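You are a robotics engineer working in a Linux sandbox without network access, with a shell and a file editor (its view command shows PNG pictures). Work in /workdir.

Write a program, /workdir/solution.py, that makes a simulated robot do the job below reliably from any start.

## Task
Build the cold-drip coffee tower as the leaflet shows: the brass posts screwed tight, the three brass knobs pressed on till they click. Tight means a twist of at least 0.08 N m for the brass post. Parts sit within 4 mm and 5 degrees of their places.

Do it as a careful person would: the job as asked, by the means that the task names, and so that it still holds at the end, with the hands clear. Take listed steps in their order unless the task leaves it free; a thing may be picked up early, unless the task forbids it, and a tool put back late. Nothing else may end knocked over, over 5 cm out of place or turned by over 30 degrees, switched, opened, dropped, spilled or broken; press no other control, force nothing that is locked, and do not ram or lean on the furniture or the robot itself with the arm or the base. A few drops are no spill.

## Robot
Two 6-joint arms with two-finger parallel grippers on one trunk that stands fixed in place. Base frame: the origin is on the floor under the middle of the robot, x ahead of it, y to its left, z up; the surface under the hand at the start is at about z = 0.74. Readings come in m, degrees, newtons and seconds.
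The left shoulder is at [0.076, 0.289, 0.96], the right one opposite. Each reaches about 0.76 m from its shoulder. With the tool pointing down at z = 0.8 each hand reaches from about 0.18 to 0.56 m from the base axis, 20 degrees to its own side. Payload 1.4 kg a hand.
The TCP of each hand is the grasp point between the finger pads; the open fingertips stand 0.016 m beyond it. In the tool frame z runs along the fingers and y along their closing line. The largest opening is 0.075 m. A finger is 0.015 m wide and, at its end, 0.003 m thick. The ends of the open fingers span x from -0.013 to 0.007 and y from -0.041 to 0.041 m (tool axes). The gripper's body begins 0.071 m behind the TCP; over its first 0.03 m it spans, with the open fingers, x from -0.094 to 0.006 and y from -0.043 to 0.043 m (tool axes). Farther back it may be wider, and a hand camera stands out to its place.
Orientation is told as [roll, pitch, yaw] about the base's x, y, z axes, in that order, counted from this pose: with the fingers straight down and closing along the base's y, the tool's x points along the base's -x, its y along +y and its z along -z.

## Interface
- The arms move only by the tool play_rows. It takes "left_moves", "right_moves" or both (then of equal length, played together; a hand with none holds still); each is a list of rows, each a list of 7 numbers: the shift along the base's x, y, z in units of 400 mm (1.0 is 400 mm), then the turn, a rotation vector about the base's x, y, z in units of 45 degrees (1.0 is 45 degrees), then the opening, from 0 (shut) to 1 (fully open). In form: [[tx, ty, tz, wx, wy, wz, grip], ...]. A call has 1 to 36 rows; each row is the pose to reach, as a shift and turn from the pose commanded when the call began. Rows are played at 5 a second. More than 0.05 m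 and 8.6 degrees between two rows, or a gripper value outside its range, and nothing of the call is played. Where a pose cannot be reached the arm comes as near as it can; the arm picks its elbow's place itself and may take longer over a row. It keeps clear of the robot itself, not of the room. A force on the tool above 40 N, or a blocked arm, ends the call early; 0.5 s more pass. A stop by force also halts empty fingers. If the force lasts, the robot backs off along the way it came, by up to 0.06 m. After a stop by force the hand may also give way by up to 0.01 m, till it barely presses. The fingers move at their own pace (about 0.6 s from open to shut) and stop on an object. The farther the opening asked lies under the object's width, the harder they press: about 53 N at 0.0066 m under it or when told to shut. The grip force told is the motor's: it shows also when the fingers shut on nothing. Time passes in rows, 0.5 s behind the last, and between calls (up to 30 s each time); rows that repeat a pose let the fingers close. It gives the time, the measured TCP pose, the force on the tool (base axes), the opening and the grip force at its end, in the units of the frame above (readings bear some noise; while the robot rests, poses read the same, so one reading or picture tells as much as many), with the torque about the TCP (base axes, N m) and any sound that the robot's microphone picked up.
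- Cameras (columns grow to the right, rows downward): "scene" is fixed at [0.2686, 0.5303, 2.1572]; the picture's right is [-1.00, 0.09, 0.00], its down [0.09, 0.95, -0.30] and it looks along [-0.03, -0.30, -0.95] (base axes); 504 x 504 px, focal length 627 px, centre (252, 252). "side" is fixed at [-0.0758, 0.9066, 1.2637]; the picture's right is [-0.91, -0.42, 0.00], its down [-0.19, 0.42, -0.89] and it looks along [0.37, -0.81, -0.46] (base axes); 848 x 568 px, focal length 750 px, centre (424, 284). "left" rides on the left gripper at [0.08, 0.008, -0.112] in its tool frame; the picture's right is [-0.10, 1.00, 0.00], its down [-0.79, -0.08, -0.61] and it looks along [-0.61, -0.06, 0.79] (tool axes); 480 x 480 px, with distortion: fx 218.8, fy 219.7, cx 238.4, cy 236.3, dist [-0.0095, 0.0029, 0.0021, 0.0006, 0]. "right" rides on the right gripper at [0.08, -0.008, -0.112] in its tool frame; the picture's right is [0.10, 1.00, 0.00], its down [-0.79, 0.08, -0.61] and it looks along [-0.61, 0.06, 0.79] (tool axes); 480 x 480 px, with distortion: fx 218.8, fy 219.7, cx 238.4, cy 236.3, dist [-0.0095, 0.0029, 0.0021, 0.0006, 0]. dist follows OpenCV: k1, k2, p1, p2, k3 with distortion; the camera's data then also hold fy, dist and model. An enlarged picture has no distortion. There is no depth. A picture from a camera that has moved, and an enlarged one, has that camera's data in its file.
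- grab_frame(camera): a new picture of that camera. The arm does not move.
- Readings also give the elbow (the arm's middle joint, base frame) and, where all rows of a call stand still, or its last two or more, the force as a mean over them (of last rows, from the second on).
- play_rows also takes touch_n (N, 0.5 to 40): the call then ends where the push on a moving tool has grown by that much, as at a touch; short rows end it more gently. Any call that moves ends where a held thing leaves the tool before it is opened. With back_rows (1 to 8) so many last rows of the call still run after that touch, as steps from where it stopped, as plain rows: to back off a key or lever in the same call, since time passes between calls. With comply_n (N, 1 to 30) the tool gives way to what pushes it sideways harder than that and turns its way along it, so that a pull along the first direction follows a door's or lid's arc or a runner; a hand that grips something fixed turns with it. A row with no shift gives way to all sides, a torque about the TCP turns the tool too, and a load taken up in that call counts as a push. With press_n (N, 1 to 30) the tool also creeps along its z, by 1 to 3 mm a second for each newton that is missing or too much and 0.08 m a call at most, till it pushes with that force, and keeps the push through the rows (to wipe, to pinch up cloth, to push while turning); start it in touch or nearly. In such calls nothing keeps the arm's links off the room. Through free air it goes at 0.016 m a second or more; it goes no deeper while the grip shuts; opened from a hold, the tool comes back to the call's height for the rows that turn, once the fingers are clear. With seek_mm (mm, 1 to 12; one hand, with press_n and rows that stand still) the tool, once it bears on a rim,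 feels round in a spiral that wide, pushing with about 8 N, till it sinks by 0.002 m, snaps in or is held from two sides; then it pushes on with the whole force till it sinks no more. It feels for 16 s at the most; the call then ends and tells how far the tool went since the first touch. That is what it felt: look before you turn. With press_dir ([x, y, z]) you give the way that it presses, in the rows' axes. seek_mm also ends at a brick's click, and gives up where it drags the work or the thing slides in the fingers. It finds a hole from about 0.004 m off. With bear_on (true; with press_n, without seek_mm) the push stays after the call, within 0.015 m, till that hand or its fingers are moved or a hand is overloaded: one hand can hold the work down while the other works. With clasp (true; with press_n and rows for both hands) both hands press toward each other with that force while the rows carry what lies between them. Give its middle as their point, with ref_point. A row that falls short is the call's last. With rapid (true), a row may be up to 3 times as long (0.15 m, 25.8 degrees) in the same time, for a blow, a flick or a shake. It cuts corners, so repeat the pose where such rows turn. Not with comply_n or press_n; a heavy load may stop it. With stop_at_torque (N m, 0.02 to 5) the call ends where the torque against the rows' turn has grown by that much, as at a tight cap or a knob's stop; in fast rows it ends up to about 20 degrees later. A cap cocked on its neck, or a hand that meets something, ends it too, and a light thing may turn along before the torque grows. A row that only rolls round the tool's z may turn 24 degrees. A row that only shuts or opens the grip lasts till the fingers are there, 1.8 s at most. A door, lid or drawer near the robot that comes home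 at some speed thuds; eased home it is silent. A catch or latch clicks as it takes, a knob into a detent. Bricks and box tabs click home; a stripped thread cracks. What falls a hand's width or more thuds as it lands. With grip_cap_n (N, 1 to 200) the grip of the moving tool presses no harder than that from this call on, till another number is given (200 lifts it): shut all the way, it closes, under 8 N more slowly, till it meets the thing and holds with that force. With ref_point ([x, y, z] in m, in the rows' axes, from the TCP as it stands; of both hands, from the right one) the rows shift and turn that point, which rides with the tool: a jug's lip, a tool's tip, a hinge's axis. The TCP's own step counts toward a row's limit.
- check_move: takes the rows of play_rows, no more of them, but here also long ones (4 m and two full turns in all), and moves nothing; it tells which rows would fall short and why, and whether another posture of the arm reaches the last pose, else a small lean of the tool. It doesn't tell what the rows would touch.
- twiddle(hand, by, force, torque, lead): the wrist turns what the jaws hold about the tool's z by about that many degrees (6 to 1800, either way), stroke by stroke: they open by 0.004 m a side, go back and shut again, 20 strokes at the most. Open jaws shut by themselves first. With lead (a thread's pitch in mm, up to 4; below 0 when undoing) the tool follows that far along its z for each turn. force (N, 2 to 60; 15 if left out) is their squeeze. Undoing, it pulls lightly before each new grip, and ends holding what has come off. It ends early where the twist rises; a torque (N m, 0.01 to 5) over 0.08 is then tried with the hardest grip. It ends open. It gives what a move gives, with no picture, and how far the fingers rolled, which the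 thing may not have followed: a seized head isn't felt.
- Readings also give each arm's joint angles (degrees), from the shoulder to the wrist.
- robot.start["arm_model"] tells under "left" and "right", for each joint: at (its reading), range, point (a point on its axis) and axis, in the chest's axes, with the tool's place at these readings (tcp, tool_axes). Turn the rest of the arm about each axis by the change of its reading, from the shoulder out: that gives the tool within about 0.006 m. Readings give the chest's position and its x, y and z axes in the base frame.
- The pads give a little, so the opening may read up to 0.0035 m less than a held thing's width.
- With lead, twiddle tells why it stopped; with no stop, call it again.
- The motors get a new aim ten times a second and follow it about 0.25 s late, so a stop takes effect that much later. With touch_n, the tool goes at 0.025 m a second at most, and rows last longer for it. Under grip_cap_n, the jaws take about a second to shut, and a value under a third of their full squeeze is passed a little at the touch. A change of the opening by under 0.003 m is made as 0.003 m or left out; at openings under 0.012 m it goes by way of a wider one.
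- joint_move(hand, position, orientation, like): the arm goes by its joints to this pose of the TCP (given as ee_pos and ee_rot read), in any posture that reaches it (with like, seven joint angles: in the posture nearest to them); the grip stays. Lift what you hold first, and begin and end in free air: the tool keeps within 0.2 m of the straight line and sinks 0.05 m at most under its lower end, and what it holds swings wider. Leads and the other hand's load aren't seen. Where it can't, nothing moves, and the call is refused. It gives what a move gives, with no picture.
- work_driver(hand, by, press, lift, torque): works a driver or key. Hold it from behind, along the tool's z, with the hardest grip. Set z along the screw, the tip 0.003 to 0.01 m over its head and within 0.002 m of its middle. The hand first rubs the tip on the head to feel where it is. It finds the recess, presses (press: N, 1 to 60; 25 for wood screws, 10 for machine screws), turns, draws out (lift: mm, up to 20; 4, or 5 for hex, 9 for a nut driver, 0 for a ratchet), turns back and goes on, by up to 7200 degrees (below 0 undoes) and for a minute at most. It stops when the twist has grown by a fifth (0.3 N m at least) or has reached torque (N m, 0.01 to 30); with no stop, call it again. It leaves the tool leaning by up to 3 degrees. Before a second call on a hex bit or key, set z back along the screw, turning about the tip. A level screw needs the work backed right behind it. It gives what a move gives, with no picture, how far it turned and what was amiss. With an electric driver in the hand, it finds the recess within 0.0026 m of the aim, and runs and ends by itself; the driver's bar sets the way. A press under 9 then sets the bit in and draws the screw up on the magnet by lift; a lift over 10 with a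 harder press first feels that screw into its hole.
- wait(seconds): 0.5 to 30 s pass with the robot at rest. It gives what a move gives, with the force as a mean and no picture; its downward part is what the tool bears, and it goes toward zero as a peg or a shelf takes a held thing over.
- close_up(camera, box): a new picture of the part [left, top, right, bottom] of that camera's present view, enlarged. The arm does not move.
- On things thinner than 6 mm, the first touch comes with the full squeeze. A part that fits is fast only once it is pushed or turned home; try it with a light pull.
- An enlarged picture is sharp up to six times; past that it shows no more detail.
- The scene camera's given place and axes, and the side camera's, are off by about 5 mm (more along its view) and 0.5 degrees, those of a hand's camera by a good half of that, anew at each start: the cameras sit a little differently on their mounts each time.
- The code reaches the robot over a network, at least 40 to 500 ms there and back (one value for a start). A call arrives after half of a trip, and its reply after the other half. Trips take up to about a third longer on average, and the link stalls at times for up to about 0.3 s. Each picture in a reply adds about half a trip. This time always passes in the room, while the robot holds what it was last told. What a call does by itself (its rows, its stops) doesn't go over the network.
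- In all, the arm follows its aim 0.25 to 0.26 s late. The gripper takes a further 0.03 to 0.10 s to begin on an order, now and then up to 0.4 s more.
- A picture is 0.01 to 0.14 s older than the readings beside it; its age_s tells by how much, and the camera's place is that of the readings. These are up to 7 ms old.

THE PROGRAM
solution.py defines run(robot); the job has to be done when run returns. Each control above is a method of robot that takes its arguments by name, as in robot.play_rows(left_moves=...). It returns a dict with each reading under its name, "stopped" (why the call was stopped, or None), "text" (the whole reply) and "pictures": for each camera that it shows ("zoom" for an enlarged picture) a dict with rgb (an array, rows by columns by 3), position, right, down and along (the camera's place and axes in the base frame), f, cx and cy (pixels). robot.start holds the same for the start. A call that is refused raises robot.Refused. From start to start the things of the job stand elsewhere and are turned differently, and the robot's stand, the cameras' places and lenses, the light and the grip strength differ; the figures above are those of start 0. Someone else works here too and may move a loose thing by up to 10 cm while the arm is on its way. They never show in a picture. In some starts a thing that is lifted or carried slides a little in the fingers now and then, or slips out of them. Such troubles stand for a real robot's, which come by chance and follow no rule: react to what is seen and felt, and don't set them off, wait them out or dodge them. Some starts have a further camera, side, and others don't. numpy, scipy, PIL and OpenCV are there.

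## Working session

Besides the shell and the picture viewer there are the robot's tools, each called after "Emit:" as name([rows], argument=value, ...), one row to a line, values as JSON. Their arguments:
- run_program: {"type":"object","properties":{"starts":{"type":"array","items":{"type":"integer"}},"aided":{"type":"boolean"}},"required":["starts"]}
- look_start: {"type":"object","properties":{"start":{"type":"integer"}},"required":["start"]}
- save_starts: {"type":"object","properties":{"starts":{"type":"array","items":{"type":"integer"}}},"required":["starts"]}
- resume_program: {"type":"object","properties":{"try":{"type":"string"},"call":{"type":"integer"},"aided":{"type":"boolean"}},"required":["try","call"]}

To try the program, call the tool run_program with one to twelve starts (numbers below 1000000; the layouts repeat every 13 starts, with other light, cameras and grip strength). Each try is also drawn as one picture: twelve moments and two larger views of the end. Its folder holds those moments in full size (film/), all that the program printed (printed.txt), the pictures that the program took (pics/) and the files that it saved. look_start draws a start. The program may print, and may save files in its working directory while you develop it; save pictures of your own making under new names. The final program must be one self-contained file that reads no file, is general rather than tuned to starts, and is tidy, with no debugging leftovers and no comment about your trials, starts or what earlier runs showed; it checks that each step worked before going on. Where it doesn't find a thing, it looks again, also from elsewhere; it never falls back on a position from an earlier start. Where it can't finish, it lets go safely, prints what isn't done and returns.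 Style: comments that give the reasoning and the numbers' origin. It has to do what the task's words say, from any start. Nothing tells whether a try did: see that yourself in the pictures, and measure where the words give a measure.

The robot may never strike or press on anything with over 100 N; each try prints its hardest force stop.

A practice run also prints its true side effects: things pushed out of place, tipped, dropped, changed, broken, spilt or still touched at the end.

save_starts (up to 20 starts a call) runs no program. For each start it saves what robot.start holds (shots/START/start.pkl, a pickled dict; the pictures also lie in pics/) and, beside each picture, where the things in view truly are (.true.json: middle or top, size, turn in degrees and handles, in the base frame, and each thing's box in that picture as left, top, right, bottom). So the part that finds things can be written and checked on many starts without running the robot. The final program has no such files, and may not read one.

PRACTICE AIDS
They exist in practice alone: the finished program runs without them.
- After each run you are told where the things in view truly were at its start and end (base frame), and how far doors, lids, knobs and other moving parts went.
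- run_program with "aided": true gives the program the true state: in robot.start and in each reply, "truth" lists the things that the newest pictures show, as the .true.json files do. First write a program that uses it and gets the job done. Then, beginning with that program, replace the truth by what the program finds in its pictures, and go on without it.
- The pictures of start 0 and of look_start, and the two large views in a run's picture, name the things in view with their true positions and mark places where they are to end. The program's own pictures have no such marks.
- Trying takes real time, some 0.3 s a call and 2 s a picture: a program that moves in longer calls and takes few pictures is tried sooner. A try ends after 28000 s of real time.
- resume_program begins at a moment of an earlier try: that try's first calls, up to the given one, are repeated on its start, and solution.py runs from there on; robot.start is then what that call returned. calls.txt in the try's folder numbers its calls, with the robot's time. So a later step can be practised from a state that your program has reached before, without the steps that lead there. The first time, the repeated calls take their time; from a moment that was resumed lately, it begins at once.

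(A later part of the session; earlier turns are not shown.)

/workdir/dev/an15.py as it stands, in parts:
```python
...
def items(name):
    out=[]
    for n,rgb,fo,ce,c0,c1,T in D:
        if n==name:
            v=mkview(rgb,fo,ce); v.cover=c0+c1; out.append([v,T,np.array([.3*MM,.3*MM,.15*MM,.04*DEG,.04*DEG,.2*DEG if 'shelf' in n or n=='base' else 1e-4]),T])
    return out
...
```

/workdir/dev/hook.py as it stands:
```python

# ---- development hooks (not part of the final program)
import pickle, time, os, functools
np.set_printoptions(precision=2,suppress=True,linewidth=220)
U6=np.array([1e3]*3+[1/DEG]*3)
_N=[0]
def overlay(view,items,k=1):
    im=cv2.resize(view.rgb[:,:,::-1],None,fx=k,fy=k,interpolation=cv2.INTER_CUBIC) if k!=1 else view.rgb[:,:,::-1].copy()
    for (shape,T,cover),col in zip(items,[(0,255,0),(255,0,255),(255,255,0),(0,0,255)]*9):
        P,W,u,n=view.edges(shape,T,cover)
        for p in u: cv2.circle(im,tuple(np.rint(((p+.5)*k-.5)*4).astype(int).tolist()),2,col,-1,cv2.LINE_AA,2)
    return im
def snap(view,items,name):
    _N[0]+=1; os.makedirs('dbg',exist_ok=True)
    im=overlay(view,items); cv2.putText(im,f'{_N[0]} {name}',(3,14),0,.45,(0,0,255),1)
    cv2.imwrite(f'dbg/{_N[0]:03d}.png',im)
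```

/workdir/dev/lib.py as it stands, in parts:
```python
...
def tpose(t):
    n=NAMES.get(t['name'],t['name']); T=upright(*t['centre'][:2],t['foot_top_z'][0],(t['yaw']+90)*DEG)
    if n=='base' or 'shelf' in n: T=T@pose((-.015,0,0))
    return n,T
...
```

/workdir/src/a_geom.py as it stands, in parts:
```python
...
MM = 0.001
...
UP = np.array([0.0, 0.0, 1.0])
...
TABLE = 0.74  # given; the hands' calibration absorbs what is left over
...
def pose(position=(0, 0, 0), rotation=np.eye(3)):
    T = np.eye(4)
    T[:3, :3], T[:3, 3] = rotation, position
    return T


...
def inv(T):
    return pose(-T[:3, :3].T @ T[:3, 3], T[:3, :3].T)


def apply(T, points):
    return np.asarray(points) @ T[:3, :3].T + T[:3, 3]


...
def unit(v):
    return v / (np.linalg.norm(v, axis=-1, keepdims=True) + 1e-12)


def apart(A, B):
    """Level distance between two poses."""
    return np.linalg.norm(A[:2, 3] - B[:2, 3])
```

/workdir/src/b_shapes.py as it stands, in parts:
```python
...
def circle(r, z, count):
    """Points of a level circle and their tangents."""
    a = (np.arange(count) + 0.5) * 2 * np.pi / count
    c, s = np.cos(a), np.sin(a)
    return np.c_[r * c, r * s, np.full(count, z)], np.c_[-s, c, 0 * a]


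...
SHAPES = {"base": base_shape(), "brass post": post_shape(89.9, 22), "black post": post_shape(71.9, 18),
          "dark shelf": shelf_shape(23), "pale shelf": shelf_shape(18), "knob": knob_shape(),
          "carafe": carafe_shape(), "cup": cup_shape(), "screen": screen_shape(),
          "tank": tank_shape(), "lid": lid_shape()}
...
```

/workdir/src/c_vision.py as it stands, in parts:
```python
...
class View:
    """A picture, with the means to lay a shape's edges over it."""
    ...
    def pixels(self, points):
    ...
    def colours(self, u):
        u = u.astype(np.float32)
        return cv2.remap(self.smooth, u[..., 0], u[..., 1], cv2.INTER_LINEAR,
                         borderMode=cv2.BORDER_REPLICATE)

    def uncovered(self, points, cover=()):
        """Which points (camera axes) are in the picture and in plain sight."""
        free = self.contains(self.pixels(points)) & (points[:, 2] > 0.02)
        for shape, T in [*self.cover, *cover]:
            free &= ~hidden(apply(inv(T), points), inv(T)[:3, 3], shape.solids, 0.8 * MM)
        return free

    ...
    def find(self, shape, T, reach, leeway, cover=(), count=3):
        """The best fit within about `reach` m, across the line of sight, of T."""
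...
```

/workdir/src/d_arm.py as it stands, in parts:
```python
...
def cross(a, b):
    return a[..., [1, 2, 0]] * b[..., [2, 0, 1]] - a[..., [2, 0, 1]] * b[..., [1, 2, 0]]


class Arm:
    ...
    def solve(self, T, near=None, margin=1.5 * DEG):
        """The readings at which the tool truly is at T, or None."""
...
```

```bash
cd /workdir; cat dev/common.py; echo ------; cat dev/exp3.py; echo -----; cat dev/exp4.py; echo ----; cat dev/lib.py; cat dev/mont.py
```

```text
# ---- experiment helpers
NAMES={'tower base':'base','glass carafe':'carafe','grounds cup':'cup','drip screen':'screen','blue water tank':'tank','tank lid':'lid','brass knob':'knob'}
def truths(reply):
    out=[]
    for t in reply.get('truth',[]):
        n=NAMES.get(t['name'],t['name']); T=upright(*t['centre'][:2],t['foot_top_z'][0],(t['yaw']+90)*DEG)
        if n=='base' or 'shelf' in n: T=T@pose((-.015,0,0))
        out.append((n,T))
    return out
def ball(T,r,z=0): return apply(T,z*UP+r*np.vstack([np.eye(3),-np.eye(3)]))
class Proxy:
    def __init__(s,robot,n=0): s.r=robot; s.n=n; s.start=robot.start; s.Refused=robot.Refused; s.last=None
    def __getattr__(s,k):
        f=getattr(s.r,k)
        def g(**kw):
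            s.n+=1; s.last=f(**kw); return s.last
        return g
def save(robot,arms,name,**extra):
    st={a.side:{k:v for k,v in a.__dict__.items() if k not in('robot','reply','lens')} for a in arms}
    pickle.dump((robot.n,st,extra,robot.first),open(name+'.pkl','wb')); print('checkpoint',name,'call',robot.n)
def begin(robot,path=None):
    if path is None:
        p=Proxy(robot); p.first=robot.start; return p,Arm(p,'left'),Arm(p,'right'),{}
    n,st,extra,first=pickle.load(open(path,'rb')); p=Proxy(robot,n); p.first=p.start=first
    arms=[Arm(p,s) for s in('left','right')]
    for a in arms: a.__dict__.update(st[a.side])
    return p,*arms,extra
def calib(arm,B,plan=((0,15,.27),(-50,5,.24),(50,5,.24),(25,32,.22),(-25,32,.30),(0,0,.2),(-65,20,.22),(65,20,.22))):
    sight=[];fingers=None;res=None
    for dy,tilt,dist in plan:
        for extra in (0,10,20):
            R=tool_pose((0,0,0),arm.bearing(B)+dy*DEG,(tilt+extra)*DEG)@arm.mount
            for d in np.arange(dist,.4,.02):
                T=pose(B[:3,3]-R[:3,:3]@unit(np.array([0,-.42,1]))*d,R[:3,:3])@inv(arm.mount)
                if T[2,3]>.905 and (T@arm.mount)[2,3]>.93: break
            q=arm.solve(T,margin=3*DEG)
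            if q is not None and q[2]>15*DEG: break
        else: continue
        arm.trace(np.linspace(arm.q,q,4)[1:])
        if fingers is None:
            v=arm.look(apply(arm.tool(),[(0,-.06,.02),(0,.06,-.03)])); v.cover=[]
            sh=finger_shape(arm.width); sh.solids=[]
            fingers=v.find(sh,inv(arm.mount),.008,np.array([3*MM]*3+[.2*DEG]*3))
            snap(v,[(sh,fingers.T,())],'fingers')
        n=len(sight); v=arm.look(ball(B,.13 if n<2 else .095,.015))
        lee=np.array([.015]*3+[3*DEG]*3)*(1 if n<3 else .3)
        f=v.find(SHAPES['base'],inv(v.pose)@B,.05 if n<3 else .015,lee,count=5)
        if f.score>.5: sight.append((arm.q,arm.play,f,B)); res=arm.calibrate(sight,fingers)
    print(arm.side,res,arm.errors[:3]*1e3,arm.errors[3:9]/DEG,arm.errors[9:15]*U6,arm.errors[15:])
def park(arm):
    sg=1 if arm.side=='left' else -1
    q=arm.solve(tool_pose((.2,sg*.55,.96),sg*55*DEG,0))
    arm.jump(q) if arm.command is None else arm.trace(np.linspace(arm.q,q,4)[1:])
def locate(arm,name,T,reach=.012,r=.05,z=.01,shape=None,cover=()):
    v=arm.look(ball(T,r,z)); sh=shape or SHAPES[name]
    cover=[(s,inv(v.pose)@W) for s,W in cover]
    f=v.find(sh,inv(v.pose)@T,reach,np.array([reach,reach,2*MM,.25*DEG,.25*DEG,3*DEG if name=='base' or 'shelf' in name else 1e-4]),cover)
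    snap(v,[(sh,f.T,cover)],name); W=v.pose@f.T
    print('locate',name,round(f.score,2),offset(T,W)*U6); return W
def inhand(arm,name,H,r=.06,z=.04):
    T=arm.tool()@H; v=arm.look(ball(T,r,z)); sh=SHAPES[name]
    f=v.find(sh,inv(arm.mount)@H,.004,np.array([2*MM,2*MM,2*MM,2*DEG,2*DEG,2*DEG if 'shelf' in name else 1e-4]))
    snap(v,[(sh,f.T,())],'held '+name); H2=arm.mount@f.T
    print('inhand',name,round(f.score,2),offset(H,H2)*U6); return H2
def goto(arm,T):
    q=arm.solve(T); assert q is not None, 'unreachable'
    arm.trace(np.linspace(arm.q,q,4)[1:])
def side(robot,p,name,half=45,cam='side'):
    v=View(robot.first['pictures'][cam]); u=v.pixels(apply(inv(v.told),np.array(p)))
    r=robot.close_up(camera=cam,box=[int(x) for x in np.r_[u-half,u+half]]); snap(View(r['pictures']['zoom']),[],name); return r
def tr(reply,name,p):
    c=[t for t in reply.get('truth',[]) if NAMES.get(t['name'],t['name'])==name]
    if not c: return None
    t=min(c,key=lambda t:np.linalg.norm(np.array(t['centre'][:2])-p[:2])); return (t['centre'],t['yaw'],t['tilt'])
def status(arm,tag=''):
    r=arm.reply; print(tag,'p',arm.tool()[:3,3]*1e3,'F',arm.force,'M',arm.moment,'w %.1f g %.0f'%(arm.width*1e3,arm.squeeze),r['stopped'] or '',r.get('sound') or r.get('sounds') or '')
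------
def run(robot):
    robot,L,R,_=begin(robot); th=truths(robot.start); B=dict(th)['base']
    park(L);park(R); calib(L,B)
    posts=sorted([T for n,T in th if n=='brass post'],key=lambda T:T[1,3]); P=posts[0]
    yaw=L.bearing(P)
    goto(L,tool_pose(P[:3,3]+[-.01,0,.16],yaw,0)); P=levelled(locate(L,'brass post',P,r=.075,z=.05)); P[2,3]=TABLE+RACK_TOP
    G=tool_pose(P[:3,3]+[0,0,.066],yaw,0)@pose((.002,0,0))
    L.move(raised(G,.075),opening=.03); L.settle(raised(G,.075))
    P=levelled(locate(L,'brass post',P,reach=.005,r=.075,z=.05)); P[2,3]=TABLE+RACK_TOP
    G=tool_pose(P[:3,3]+[0,0,.066],yaw,0)@pose((.002,0,0))
    L.move(G,.06); L.settle(G); status(L,'at post')
    L.grip(0); status(L,'gripped'); H=inv(L.tool())@P
    H=inhand(L,'brass post',H)
    G=L.tool()
    for dz in (3,6,10,15,25,40):
        L.move(raised(G,dz*MM),.03); status(L,f'lift {dz}')
        r=side(robot,P[:3,3]+[0,0,.03],f'lift {dz}'); print(tr(r,'brass post',P[:3,3]))
    L.move(raised(G,.125)); H=inhand(L,'brass post',H)
    side(robot,P[:3,3]+[0,0,.03],'rack')
    studs=apply(B,CORNERS); k=int(np.argmin(np.linalg.norm(studs[:,:2]-L.points[0,:2],axis=1)))
    S=upright(*studs[k][:2],TABLE+.029); y=L.bearing(S)+20*DEG
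    def tool_for(S,y): return upright(*S[:3,3],y-yaw+yaw_of(P))@inv(H)
    goto(L,tool_for(raised(S,.10),y)); L.move(tool_for(raised(S,.008),y)); L.settle(tool_for(raised(S,.008),y))
    H=inhand(L,'brass post',H)
    B2=locate(L,'base',B,reach=.005,r=.09,cover=[(SHAPES['brass post'],L.tool()@H)])
    S=upright(*apply(B2,CORNERS[k]+.029*UP))
    print('settle',L.settle(tool_for(raised(S,.004),y),point=H[:3,3]))
    r=side(robot,S[:3,3],'over stud',30); print(tr(r,'brass post',S[:3,3]),studs[k])
    save(robot,(L,R),'over',H=H,S=S,B=B,G=tool_for(S,y),k=k)
    for dz in (0,-2,-4,-6,-9,-12):
        L.move(tool_for(raised(S,dz*MM),y),.02); status(L,f'down {dz}'); print('   post bottom-S',(apply(L.tool(),H[:3,3])-S[:3,3])*1e3)
    r=side(robot,S[:3,3],'on stud',30); print(tr(r,'brass post',S[:3,3]),tr(r,'base',S[:3,3]))
    print(L.reply['text'])
-----
def run(robot):
    robot,L,R,x=begin(robot,'/workdir/runs/008_start1/over.pkl'); H,S,G,B=x['H'],x['S'],x['G'],x['B']
    def at(dz,a): return pose(S[:3,3])@upright(0,0,dz*MM,a*DEG)@pose(-S[:3,3])@G
    def rel(): 
        T=L.tool()@H; return (T[:3,3]-S[:3,3])*1e3, round(wrap(yaw_of(L.tool()@H)-yaw_of(G@H))/DEG,1)
    def arc(dz,a0,a1,step=7.5,**kw):
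        path=[L.q]
        for a in np.linspace(a0,a1,2+int(abs(a1-a0)/step))[1:]:
            q=L.solve(at(dz,a),path[-1]); assert q is not None,a
            path.append(q)
        return L.trace(path[1:],**kw)
    print([a for a in range(-150,150,10) if L.solve(at(-8,a)) is not None])
    for dz in (0,-3,-6,-10): L.move(at(dz,0),.02)
    status(L,'down'); print(rel())
    cur=0; lo=-70; dz=-10
    for stroke in range(16):
        for a in np.linspace(cur,lo,4)[1:]:
            arc(dz,cur,a); cur=a; print(stroke,*rel(),L.force,L.moment,L.reply['stopped'] or '', [l for l in L.reply['text'].split('\n') if 'sound' in l or 'heard' in l] or '')
        r=side(robot,S[:3,3],f'stroke {stroke}',30); p=tr(r,'brass post',S[:3,3]); b=tr(r,'base',S[:3,3]); print('   ',p,b)
        if abs(b[1]-22)>6: break
        z=rel()[0][2]
        L.grip(.024); arc(z,cur,40,step=22,rapid=True); cur=40; L.settle(at(z,cur),point=H[:3,3],tolerance=1*MM,tries=2); L.grip(0); dz=z-2
----
import glob as _g
for _f in sorted(_g.glob('/workdir/src/[a-d]_*.py'))+['/workdir/dev/hook.py']: exec(compile(open(_f).read(),_f,'exec'))
NAMES={'tower base':'base','glass carafe':'carafe','grounds cup':'cup','drip screen':'screen','blue water tank':'tank','tank lid':'lid','brass knob':'knob'}
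def tpose(t):
    n=NAMES.get(t['name'],t['name']); T=upright(*t['centre'][:2],t['foot_top_z'][0],(t['yaw']+90)*DEG)
    if n=='base' or 'shelf' in n: T=T@pose((-.015,0,0))
    return n,T
def mkview(rgb,focal,centre):
    return View(dict(rgb=rgb,f=focal[0],fy=focal[1],cx=centre[0]+.5,cy=centre[1]+.5,right=[1,0,0],down=[0,1,0],along=[0,0,1],position=[0,0,0]))
def fit_dims(make,par,items,rounds=4,spans=(1.2,.8,.5),free=None):
    """items: [view,T,leeway,prior]; par in mm"""
    names=free or list(par)
    for rd in range(rounds):
        A=np.eye(len(names))/2.**2; g=np.zeros(len(names)); S=make(**par); qs=[]
        for it in items:
            v,T,lee,prior=it[:4]
            f=v.refine(S,T,lee,spans=spans,prior=prior); it[1]=T=f.T; qs.append(f.score)
            P,W,u,n=v.edges(S,T); eye=inv(T)[:3,3]; P0=S.edges(eye)[0]
            idx=np.linalg.norm(P[:,None]-P0[None],axis=2).argmin(1)
            sc=v.focal[0]*MM/apply(T,P)[:,2]; sp=np.maximum(spans[0]*sc,1.5); r,st=v.nearest_edges(u,n,sp)
            w=W*st**2/(4*((.15*sc)**2+.16))/(1+(2*r/sp)**2)**2
            Jp=np.stack([((v.pixels(apply(T@nudge(e*1e-5),P))-u)*n).sum(1)/1e-5 for e in np.eye(6)],1); cols=[]
            for k in names:
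                P1=make(**dict(par,**{k:par[k]+1e-4})).edges(eye)[0]
                cols.append(((v.pixels(apply(T,P1[idx]))-u)*n).sum(1)/1e-4 if len(P1)==len(P0) else 0*r)
            Js=np.stack(cols,1); Pi=np.diag(1/np.array(lee)**2)
            Hi=np.linalg.inv(Jp.T@(Jp*w[:,None])+Pi); C=Js.T@(Jp*w[:,None])
            A+=Js.T@(Js*w[:,None])-C@Hi@C.T; g+=Js.T@(w*r)-C@Hi@(Jp.T@(w*r)-Pi@offset(prior,T))
        for k,x in zip(names,np.linalg.solve(A,g)): par[k]+=float(x)
    print({k:round(par[k],2) for k in names},'q',round(np.mean(qs),3),'sd',np.sqrt(np.diag(np.linalg.inv(A))))
    return par
import sys,cv2,numpy as np
# mont.py cols size files...
cols,size=int(sys.argv[1]),int(sys.argv[2]); ims=[]
for f in sys.argv[3:]:
    im=cv2.imread(f); s=size/max(im.shape[:2]); im=cv2.resize(im,None,fx=s,fy=s,interpolation=cv2.INTER_AREA if s<1 else cv2.INTER_CUBIC)[:size,:size]
    ims.append(np.pad(im,((0,size-im.shape[0]),(0,size-im.shape[1]),(0,0))))
ims+=[ims[0]*0]*(-len(ims)%cols)
cv2.imwrite('/workdir/pics/a.png',np.vstack([np.hstack(ims[i:i+cols]) for i in range(0,len(ims),cols)]))
```

View /workdir/start0/pics/000_side.png

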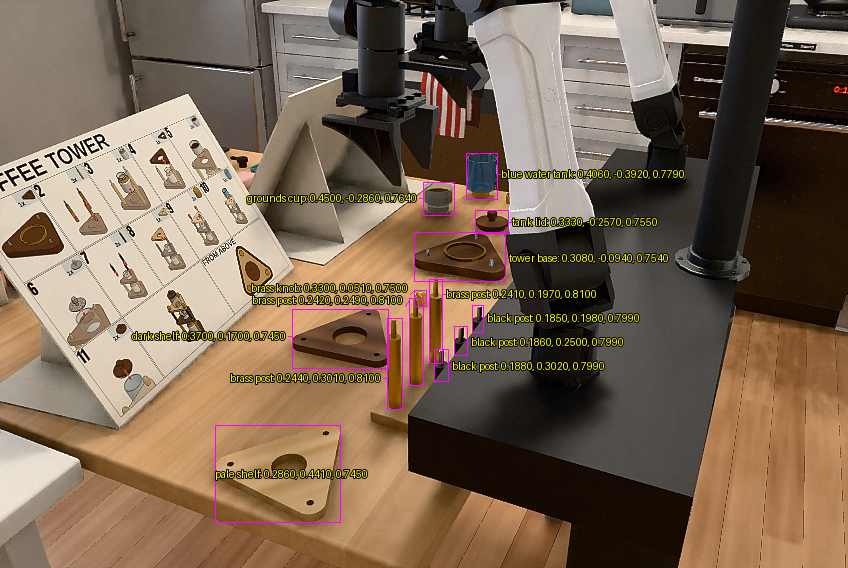

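View /workdir/start0/pics/000_scene.png

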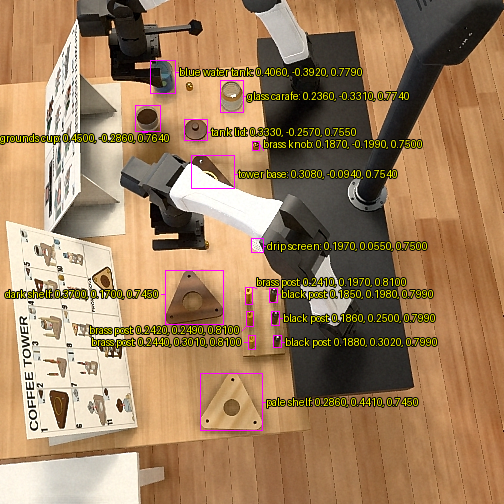

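```bash
cd /workdir; cat dev/exp6.py dev/exp7.py; ls runs/012_start26 runs/012_start26/pics runs/013_start33/pics; python3 dev/mont.py 3 520 runs/012_start2[6-9]/pics/003_scene.png runs/012_start3[0-1]/pics/003_scene.png
```

```text
def run(robot):
    robot,L,R,_=begin(robot); arm=R; park(L)
    G=tool_pose((.36,-.2,.95),20*DEG,15*DEG); arm.jump(arm.solve(G)); q0=arm.command.copy(); f=open('log.txt','w')
    def show(tag): print(f'{tag:10s}',(arm.command-q0)/DEG,(arm.q-q0)/DEG,'lag',(arm.command-arm.q)/DEG,file=f)
    def wait(): arm.take(robot.wait(seconds=.5)); show('  wait')
    d=np.array([1,1.5,1.5,1.5,1.5,1.5])*DEG
    for k in range(3):
        arm.send([q0+d]); show('A'); wait(); arm.send([q0]); show('B'); wait()
    for k in range(3):
        arm.send([q0+d]*3); show('A3'); arm.send([q0]*3); show('B3')
    for j in (0,1,2,3):
        for k in list(range(1,13)):
            arm.send([q0+np.eye(6)[j]*k*.15*DEG]); show(f'J{j+1} {k}')
        arm.send([q0]*2); show('back')
    rng=np.random.default_rng(0)
    for amp in (1.,1.6):
      for k in range(5):
        c=q0+rng.uniform(-1,1,6)*DEG
        arm.send([c+amp*2*LAG*s for s in (1,-.85,.7,-.55,.4,-.25,.1,0)]); show(f'dither {amp}')
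    for k in range(5):
        c=q0+rng.uniform(-1,1,6)*DEG
        arm.send([c+2*LAG*s for s in (1,1,-.85,-.85,.7,.7,-.55,-.55,.4,.4,-.25,-.25,0)]); show(f'dither slow')
    f.close()
def run(robot):
    robot,L,R,_=begin(robot); out={'th':truths(robot.start),'tiles':[]}
    for arm,sg in((L,1),(R,-1)):
        arm.jump(arm.solve(tool_pose(arm.points[0]*(1,1,0)+.2*heading(sg*80*DEG)+UP*.99,sg*80*DEG,0)))
    r=robot.grab_frame(camera='scene'); v=View(r['pictures']['scene']); out['full']=r['pictures']['scene']; out['th2']=truths(r)
    for x in (.3,.58):
        for y in (-.42,-.14,.14,.42):
            u=v.pixels(apply(inv(v.pose),[(x+a,y+b,z) for a in(-.16,.16) for b in (-.16,.16) for z in (.74,.85)]))
            lo,hi=np.clip(u.min(0),0,504),np.clip(u.max(0),0,504)
            if (hi-lo).min()<20: continue
            out['tiles'].append(robot.close_up(camera='scene',box=[int(k) for k in np.r_[lo,hi]])['pictures']['zoom'])
    if 'side' in robot.first['pictures']:
        out['hand']=[]
        for y,op in ((0,.075),(-80,.075),(60,.02)):
            G=tool_pose((.36,.12,.98),y*DEG-30*DEG,0); q=L.solve(G); L.trace(np.linspace(L.q,q,4)[1:],opening=op); L.grip(op)
            r=side(robot,apply(G,(-.02,0,-.09)),'hand',170); out['hand'].append((r['pictures']['zoom'],L.q,L.width))
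    pickle.dump(out,open('scene.pkl','wb'))
runs/012_start26:
calls.txt
film
film.png
pics
printed.txt
scene.pkl
solution.py

runs/012_start26/pics:
000_left.json
000_left.png
000_right.json
000_right.png
000_scene.json
000_scene.png
000_side.json
000_side.png
003_scene.json
003_scene.png
004_zoom.json
004_zoom.png
005_zoom.json
005_zoom.png
006_zoom.json
006_zoom.png
007_zoom.json
007_zoom.png
008_zoom.json
008_zoom.png
009_zoom.json
009_zoom.png
010_zoom.json
010_zoom.png
011_zoom.json
011_zoom.png

runs/013_start33/pics:
000_left.json
000_left.png
000_right.json
000_right.png
000_scene.json
000_scene.png
000_side.json
000_side.png
003_scene.json
003_scene.png
004_zoom.json
004_zoom.png
005_zoom.json
005_zoom.png
006_zoom.json
006_zoom.png
007_zoom.json
007_zoom.png
008_zoom.json
008_zoom.png
009_zoom.json
009_zoom.png
010_zoom.json
010_zoom.png
011_zoom.json
011_zoom.png
```

View /workdir/pics/a.png

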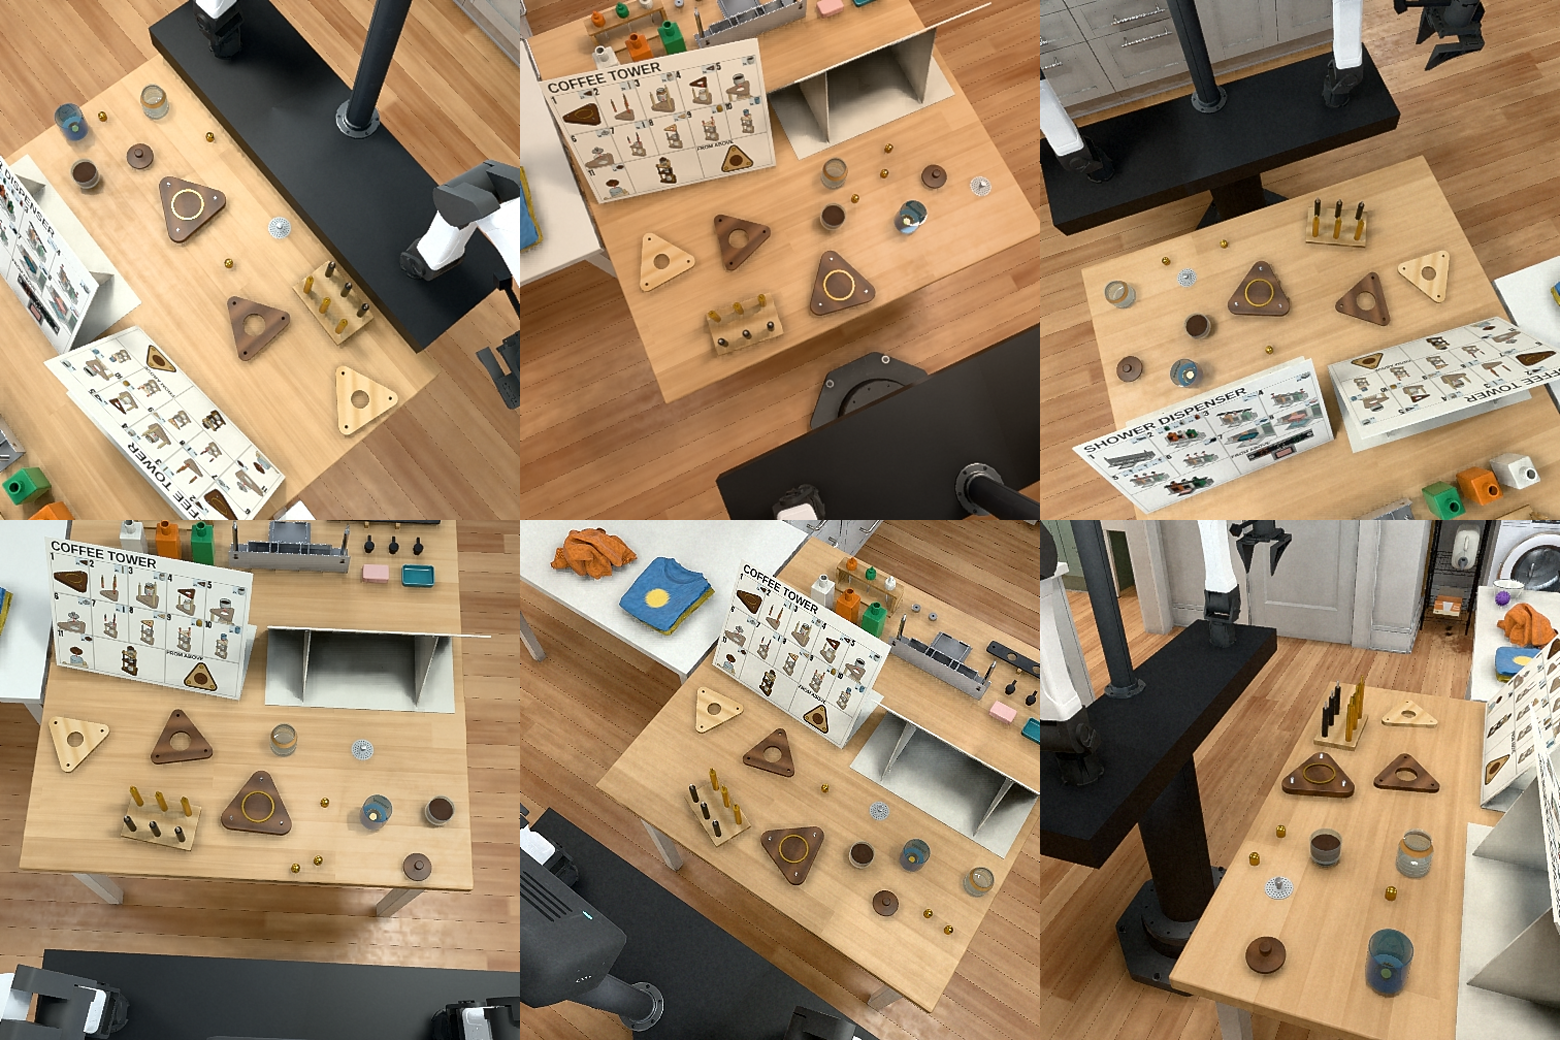

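```bash
cd /workdir; cat > dev/an16.py <<'E'
exec(open('/workdir/dev/lib.py').read())
import json
def load(p):
    d=json.load(open(p+'.json')); d['rgb']=cv2.imread(p+'.png')[:,:,::-1].copy(); return d
def ray(v,u): return v.pose[:3,3],unit(v.pose[:3,:3]@np.r_[(np.array(u)-v.centre)/v.focal,1])
def tri(*rs):
    A=sum(np.eye(3)-np.outer(d,d) for o,d in rs); b=sum((np.eye(3)-np.outer(d,d))@o for o,d in rs); p=np.linalg.solve(A,b)
    return p.round(3),[round(np.linalg.norm(np.cross(p-o,d)),4) for o,d in rs]
st=pickle.load(open('shots/0/start.pkl','rb'))
sc,sd=View(st['pictures']['scene']),View(st['pictures']['side'])
print('platform FL top',tri(ray(sc,(272,403)),ray(sd,(408,420))))
print('platform FR top',tri(ray(sc,(258,38)),ray(sd,(604,150))))
print('leaflet L top near',tri(ray(sc,(7,222)),ray(sd,(190,95))))
print('leaflet L bottom R',tri(ray(sc,(117,258)),ray(sd,(295,272))))
print('leaflet L bottom L',tri(ray(sc,(135,428)),ray(sd,(120,427))))
print('leaflet R top L',tri(ray(sc,(46,231)),ray(sd,(293,97))))
print('leaflet R plate L',tri(ray(sc,(124,234)),ray(sd,(323,259))))
print(json.load(open('shots/0/pics/000_scene.true.json'))[:30] if 0 else '')
for n in range(13):
    t=json.load(open(_g.glob(f'shots/{n}/**/*scene.true.json',recursive=True)[0])); t=t if isinstance(t,list) else t['things']
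    print(n,sorted(set(x['name'] for x in t))) if n<2 else 0
E
python3 dev/an16.py; ls shots/0 shots/0/pics; python3 - <<'E'
import pickle
for n in (26,27):
    d=pickle.load(open(f'/workdir/runs/012_start{n}/scene.pkl','rb')); print([(a,b[:3,3].round(3).tolist()) for a,b in d['th2']])
E
```

```text
platform FL top (array([0.19, 0.43, 0.84]), [np.float64(0.0311), np.float64(0.0311)])
platform FR top (array([ 0.17, -0.41,  0.86]), [np.float64(0.0029), np.float64(0.0029)])
leaflet L top near (array([0.7 , 0.06, 1.01]), [np.float64(0.0113), np.float64(0.0113)])
leaflet L bottom R (array([0.53, 0.07, 0.76]), [np.float64(0.0124), np.float64(0.0124)])
leaflet L bottom L (array([0.51, 0.46, 0.75]), [np.float64(0.012), np.float64(0.012)])
leaflet R top L (array([0.57, 0.06, 1.02]), [np.float64(0.0606), np.float64(0.0606)])
leaflet R plate L (array([0.52, 0.02, 0.76]), [np.float64(0.0107), np.float64(0.0107)])

0 ['black post', 'blue water tank', 'brass knob', 'brass post', 'dark shelf', 'drip screen', 'glass carafe', 'grounds cup', 'pale shelf', 'tank lid', 'tower base']
1 ['black post', 'blue water tank', 'brass knob', 'brass post', 'dark shelf', 'drip screen', 'glass carafe', 'grounds cup', 'pale shelf', 'tank lid', 'tower base']
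shots/0:
pics
start.pkl

shots/0/pics:
000_left.json
000_left.png
000_left.true.json
000_right.json
000_right.png
000_right.true.json
000_scene.json
000_scene.png
000_scene.true.json
000_side.json
000_side.png
000_side.true.json
[('base', [0.321, -0.101, 0.74]), ('black post', [0.188, 0.302, 0.754]), ('black post', [0.186, 0.25, 0.754]), ('black post', [0.185, 0.198, 0.754]), ('dark shelf', [0.369, 0.185, 0.74]), ('pale shelf', [0.298, 0.432, 0.74]), ('carafe', [0.236, -0.331, 0.74]), ('cup', [0.45, -0.286, 0.74]), ('screen', [0.197, 0.055, 0.74]), ('tank', [0.406, -0.392, 0.74]), ('lid', [0.333, -0.257, 0.74]), ('brass post', [0.244, 0.301, 0.754]), ('knob', [0.33, 0.051, 0.74]), ('brass post', [0.242, 0.249, 0.754]), ('knob', [0.187, -0.199, 0.74]), ('brass post', [0.241, 0.197, 0.754])]
[('base', [0.409, 0.052, 0.74]), ('black post', [0.394, 0.329, 0.754]), ('black post', [0.389, 0.277, 0.754]), ('black post', [0.384, 0.225, 0.754]), ('dark shelf', [0.6, 0.211, 0.74]), ('pale shelf', [0.621, 0.388, 0.74]), ('carafe', [0.646, -0.049, 0.74]), ('cup', [0.553, -0.002, 0.74]), ('screen', [0.486, -0.355, 0.74]), ('tank', [0.478, -0.152, 0.74]), ('lid', [0.551, -0.264, 0.74]), ('brass post', [0.45, 0.323, 0.754]), ('knob', [0.658, -0.201, 0.74]), ('brass post', [0.445, 0.272, 0.754]), ('knob', [0.577, -0.073, 0.74]), ('brass post', [0.44, 0.22, 0.754])]
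```

```bash
cd /workdir; cat > dev/an16.py <<'E'
exec(open('/workdir/dev/lib.py').read())
import json
def load(p):
    d=json.load(open(p+'.json')); d['rgb']=cv2.imread(p+'.png')[:,:,::-1].copy(); return d
def ray(v,u): return v.pose[:3,3],unit(v.pose[:3,:3]@np.r_[(np.array(u)-v.centre)/v.focal,1])
def tri(*rs):
    A=sum(np.eye(3)-np.outer(d,d) for o,d in rs); b=sum((np.eye(3)-np.outer(d,d))@o for o,d in rs); p=np.linalg.solve(A,b)
    return (p*1e3).round(0),[float(round(np.linalg.norm(np.cross(p-o,d))*1e3,1)) for o,d in rs]
V={n:View(load(f'runs/012_start{n}/pics/003_scene')) for n in range(26,33)}
k=504/520
print('FL top',tri(ray(V[26],np.array((416,351))*k),ray(V[28],np.array((1396-1040,106))*k),ray(V[31],np.array((1276-1040,630-520))*k),ray(V[27],np.array((720-520,474))*k),ray(V[29],np.array((44,950-520))*k)))
print('FL bot',tri(ray(V[28],np.array((1398-1040,128))*k),ray(V[31],np.array((1276-1040,652-520))*k)))
print('FR top',tri(ray(V[26],np.array((148,38))*k),ray(V[28],np.array((1054-1040,220))*k),ray(V[31],np.array((1083-1040,840-520))*k)))
E
python3 dev/an16.py
```

```text
FL top (array([162., 423., 867.]), [26.3, 21.2, 9.5, 4.3, 14.9])
FL bot (array([145., 459., 775.]), [0.7, 0.7])
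FR top (array([ 168., -428.,  860.]), [24.8, 17.4, 14.4])
```

```bash
cd /workdir; cat >> dev/an16.py <<'E'
print({tuple(pickle.load(open(f'shots/{n}/start.pkl','rb'))['chest position']) for n in range(26)})
import sys
ims=[]
for n in (26,27,28,29,30,31):
    v=V[n]; im=cv2.resize(v.rgb[:,:,::-1],None,fx=2,fy=2,interpolation=cv2.INTER_CUBIC); im=(255*(im/255.)**.6).astype(np.uint8)
    for z,col in((.89,(0,255,0)),(.85,(0,0,255))):
        P=np.vstack([np.linspace((.14,-.42,z),(.14,.42,z),60),np.linspace((.14,.42,z),(-.1,.42,z),20),np.linspace((.14,-.42,z),(-.1,-.42,z),20)])
        for u in v.pixels(apply(inv(v.pose),P)): cv2.circle(im,tuple((u*2+.5).astype(int).tolist()),2,col,-1)
    cv2.imwrite(f'/tmp/p{n}.png',im)
E
python3 dev/an16.py; python3 dev/mont.py 3 520 /tmp/p2[6-9].png /tmp/p3[01].png
```

```text
FL top (array([162., 423., 867.]), [26.3, 21.2, 9.5, 4.3, 14.9])
FL bot (array([145., 459., 775.]), [0.7, 0.7])
FR top (array([ 168., -428.,  860.]), [24.8, 17.4, 14.4])
{(-0.0001, -0.0, 0.9599), (-0.0, -0.0, 0.9599), (0.0002, -0.0, 0.96), (-0.0002, 0.0001, 0.9601), (-0.0, -0.0001, 0.9599), (0.0001, 0.0, 0.96), (0.0, 0.0001, 0.96), (0.0001, 0.0001, 0.9598), (0.0002, -0.0001, 0.9599), (-0.0001, -0.0001, 0.9598), (0.0001, -0.0, 0.9599), (-0.0, -0.0, 0.9602), (-0.0001, -0.0002, 0.9599), (-0.0, 0.0, 0.9601), (0.0, -0.0002, 0.9599), (-0.0001, 0.0, 0.96), (-0.0001, 0.0001, 0.9599), (-0.0001, -0.0001, 0.9601), (0.0, 0.0, 0.96)}
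```

View /workdir/pics/a.png

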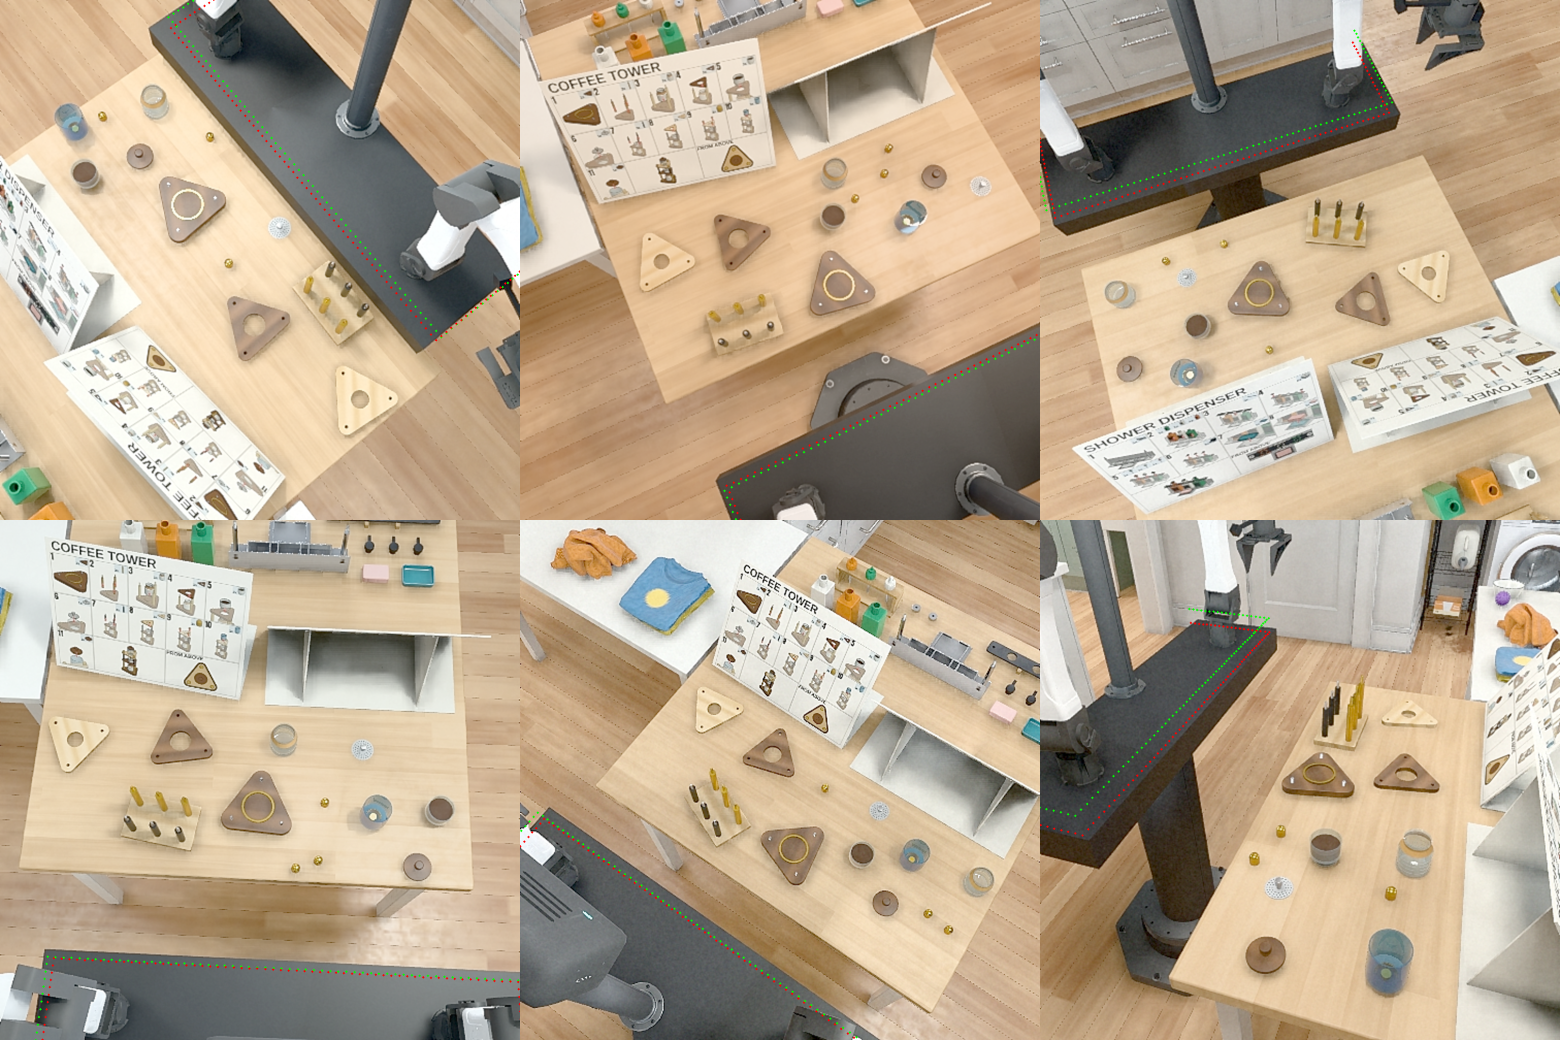

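```bash
cd /workdir
cat >> dev/lib.py <<'E'
import json
def loadpic(p):
    d=json.load(open(p+'.json')); d['rgb']=cv2.imread(p+'.png')[:,:,::-1].copy(); return d
def truth(n):
    out={}
    for m in (n%13,n%13+13):
        for f in _g.glob(f'/workdir/shots/{m}/pics/*.true.json'):
            t=json.load(open(f)); t=t if isinstance(t,list) else t['things']
            for x in t:
                k,T=tpose(x)
                if k in SHAPES: out[(k,*np.round(T[:2,3],2))]=(k,T)
    res=[]
    for k,T in out.values():
        if not any(k==k2 and apart(T,T2)<.01 for k2,T2 in res): res.append((k,T))
    return res
def tiles(n):
    d=_g.glob(f'/workdir/runs/01[23]_start{n}')[0]
    return View(loadpic(d+'/pics/003_scene')),[View(loadpic(f[:-4])) for f in sorted(_g.glob(d+'/pics/0*_zoom.png'))[:8]]
E
cat > dev/an17.py <<'E'
exec(open('/workdir/dev/lib.py').read())
from collections import defaultdict
def ring(r,z): return circle(r*MM,z*MM,16)[0]
def axis(a,b): return np.linspace(a,b,12)[:,None]*UP*MM
PR={'base':ring(39,18),'dark shelf':ring(34,10),'pale shelf':ring(32,10),'lid':ring(19,12),'cup':ring(13,36),'screen':ring(16,2),'tank':np.vstack([ring(18,35),ring(18,60)]),'carafe':ring(24.5,56),'knob':np.vstack([ring(4,7),ring(4,13)]),'brass post':axis(10,85),'black post':axis(10,68)}
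S=defaultdict(list)
for n in range(26,39):
    full,ts=tiles(n); th=truth(n)
    g=np.array([(x,y,TABLE) for x in np.arange(.3,.55,.01) for y in np.arange(-.3,.3,.01)]); P=apply(inv(full.pose),g); u=full.pixels(P)[full.uncovered(P)]
    tab=np.median(full.colours(u[None])[0],0)
    print(n,len(th),[t.rgb.shape[:2] for t in ts[:2]],'mm/px %.2f'%(1e3*np.linalg.norm(ts[2].pose[:3,3]-[.3,.14,.74])/ts[2].focal[0]),full.pose[:3,3],tab,full.distortion)
    for k,T in th:
        v=min(ts,key=lambda v:np.linalg.norm(v.pixels(apply(inv(v.pose),T[:3,3]))/np.array(v.rgb.shape[1::-1])-.5))
        f=v.find(SHAPES[k],inv(v.pose)@T,.022,np.array([.015,.015,.002,.005,.005,.03 if k=='base' or 'shelf' in k else 1e-4]),count=4)
        c=v.colours(v.pixels(apply(f.T,PR[k]))[None])[0]
        around=np.median(v.colours(v.pixels(apply(f.T,circle(.1 if k=='base' or 'shelf' in k else .05,0,40)[0]))[None])[0],0)
        l=np.median(np.log((c+10)/(tab+10)),0); l2=np.log((around+10)/(tab+10))
        S[k].append([l[1],l[0]-l[1],l[1]-l[2],f.score,l2[1],l2[0]-l2[1],l2[1]-l2[2]])
for k,x in S.items():
    x=np.array(x); print(f'{k:11s}',len(x),'med',np.median(x,0),'min',x.min(0),'max',x.max(0))
E
python3 dev/an17.py
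```

```text
26 16 [(504, 504), (504, 504)] mm/px 0.96 [0.52 0.38 2.18] [242.5  202.16 153.08] None
27 16 [(504, 504), (504, 504)] mm/px 0.97 [0.28 0.25 1.84] [210.94 159.14 109.67] None
28 16 [(504, 504), (504, 504)] mm/px 0.90 [ 0.75 -0.04  1.81] [205.11 166.48 118.57] None
29 16 [(504, 504), (504, 504)] mm/px 0.74 [0.06 0.04 2.18] [209.1  177.59 132.92] None
30 16 [(504, 504), (504, 504)] mm/px 0.97 [ 0.02 -0.28  2.16] [196.71 160.48 114.81] None
31 16 [(504, 504), (504, 504)] mm/px 0.85 [ 0.62 -0.85  1.39] [195.89 156.09 107.78] None
32 16 [(504, 504), (504, 504)] mm/px 0.90 [ 0.19 -0.28  2.22] [205.98 158.59 107.69] None
33 16 [(504, 504), (504, 504)] mm/px 1.07 [ 0.03 -0.02  1.5 ] [202.49 160.41 113.04] None
34 16 [(504, 504), (504, 504)] mm/px 0.97 [ 0.22 -0.05  1.88] [201.94 167.14 118.5 ] None
35 16 [(504, 504), (504, 504)] mm/px 0.97 [0.29 0.17 1.82] [186.73 150.87 110.52] None
36 16 [(504, 504), (504, 504)] mm/px 0.93 [0.31 0.19 1.87] [191.56 153.73 115.83] None
37 16 [(504, 504), (504, 504)] mm/px 0.82 [ 0.54 -0.72  1.52] [194.62 167.35 136.89] None
38 16 [(504, 504), (504, 504)] mm/px 0.85 [ 0.69 -1.15  1.6 ] [190.67 153.24 115.51] None
base        13 med [-0.56  0.08 -0.04  0.76  0.08 -0.01 -0.01] min [-0.68  0.01 -0.12  0.7  -0.   -0.02 -0.04] max [-0.41  0.12  0.27  0.79  0.16  0.    0.01]
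black post  39 med [-1.29  0.04  0.16  0.73 -0.15  0.01  0.04] min [-2.07 -0.14 -0.21  0.61 -0.69 -0.02 -0.  ] max [-0.94  0.08  0.39  0.83  0.02  0.21  1.24]
dark shelf  13 med [-0.69  0.09 -0.    0.71  0.02  0.01  0.01] min [-0.77  0.02 -0.06  0.62 -0.03 -0.   -0.03] max [-0.53  0.11  0.05  0.79  0.17  0.02  0.05]
pale shelf  13 med [ 0.13 -0.04 -0.    0.74  0.    0.01  0.02] min [ 0.06 -0.05 -0.05  0.63 -0.05 -0.   -0.02] max [ 0.25 -0.02  0.03  0.78  0.16  0.03  0.05]
carafe      13 med [-0.35  0.07  0.14  0.61  0.05  0.   -0.  ] min [-0.52 -0.08  0.02  0.56 -0.01 -0.01 -0.03] max [-0.17  0.11  0.23  0.62  0.13  0.02  0.01]
cup         13 med [-1.03  0.11  0.01  0.53  0.03 -0.   -0.01] min [-1.13  0.08 -0.1   0.43 -0.1  -0.04 -0.05] max [-0.97  0.14  0.06  0.66  0.15  0.    0.01]
screen      13 med [ 0.13 -0.22 -0.3   0.65  0.08 -0.   -0.01] min [-0.03 -0.23 -0.34  0.49 -0.05 -0.03 -0.08] max [ 0.42 -0.2  -0.26  0.7   0.24  0.01  0.01]
tank        13 med [-0.49 -0.46 -0.36  0.59  0.05 -0.01 -0.02] min [-0.65 -0.56 -0.54  0.53 -0.05 -0.02 -0.05] max [-0.3  -0.36 -0.25  0.62  0.17  0.01  0.01]
lid         13 med [-0.55  0.06 -0.07  0.69  0.12 -0.01 -0.01] min [-0.85 -0.02 -0.13  0.57  0.   -0.03 -0.07] max [-0.41  0.16  0.11  0.73  0.22  0.01  0.01]
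brass post  39 med [-0.51  0.19  1.39  0.67 -0.06 -0.    0.02] min [-0.75  0.11  0.82  0.53 -0.28 -0.02 -0.01] max [-0.36  0.25  1.92  0.77  0.09  0.02  0.07]
knob        26 med [-0.33  0.07  1.16  0.67  0.07 -0.01 -0.01] min [-0.54  0.02  0.85  0.41 -0.05 -0.03 -0.06] max [-0.11  0.18  1.68  0.72  0.18  0.01  0.02]
```

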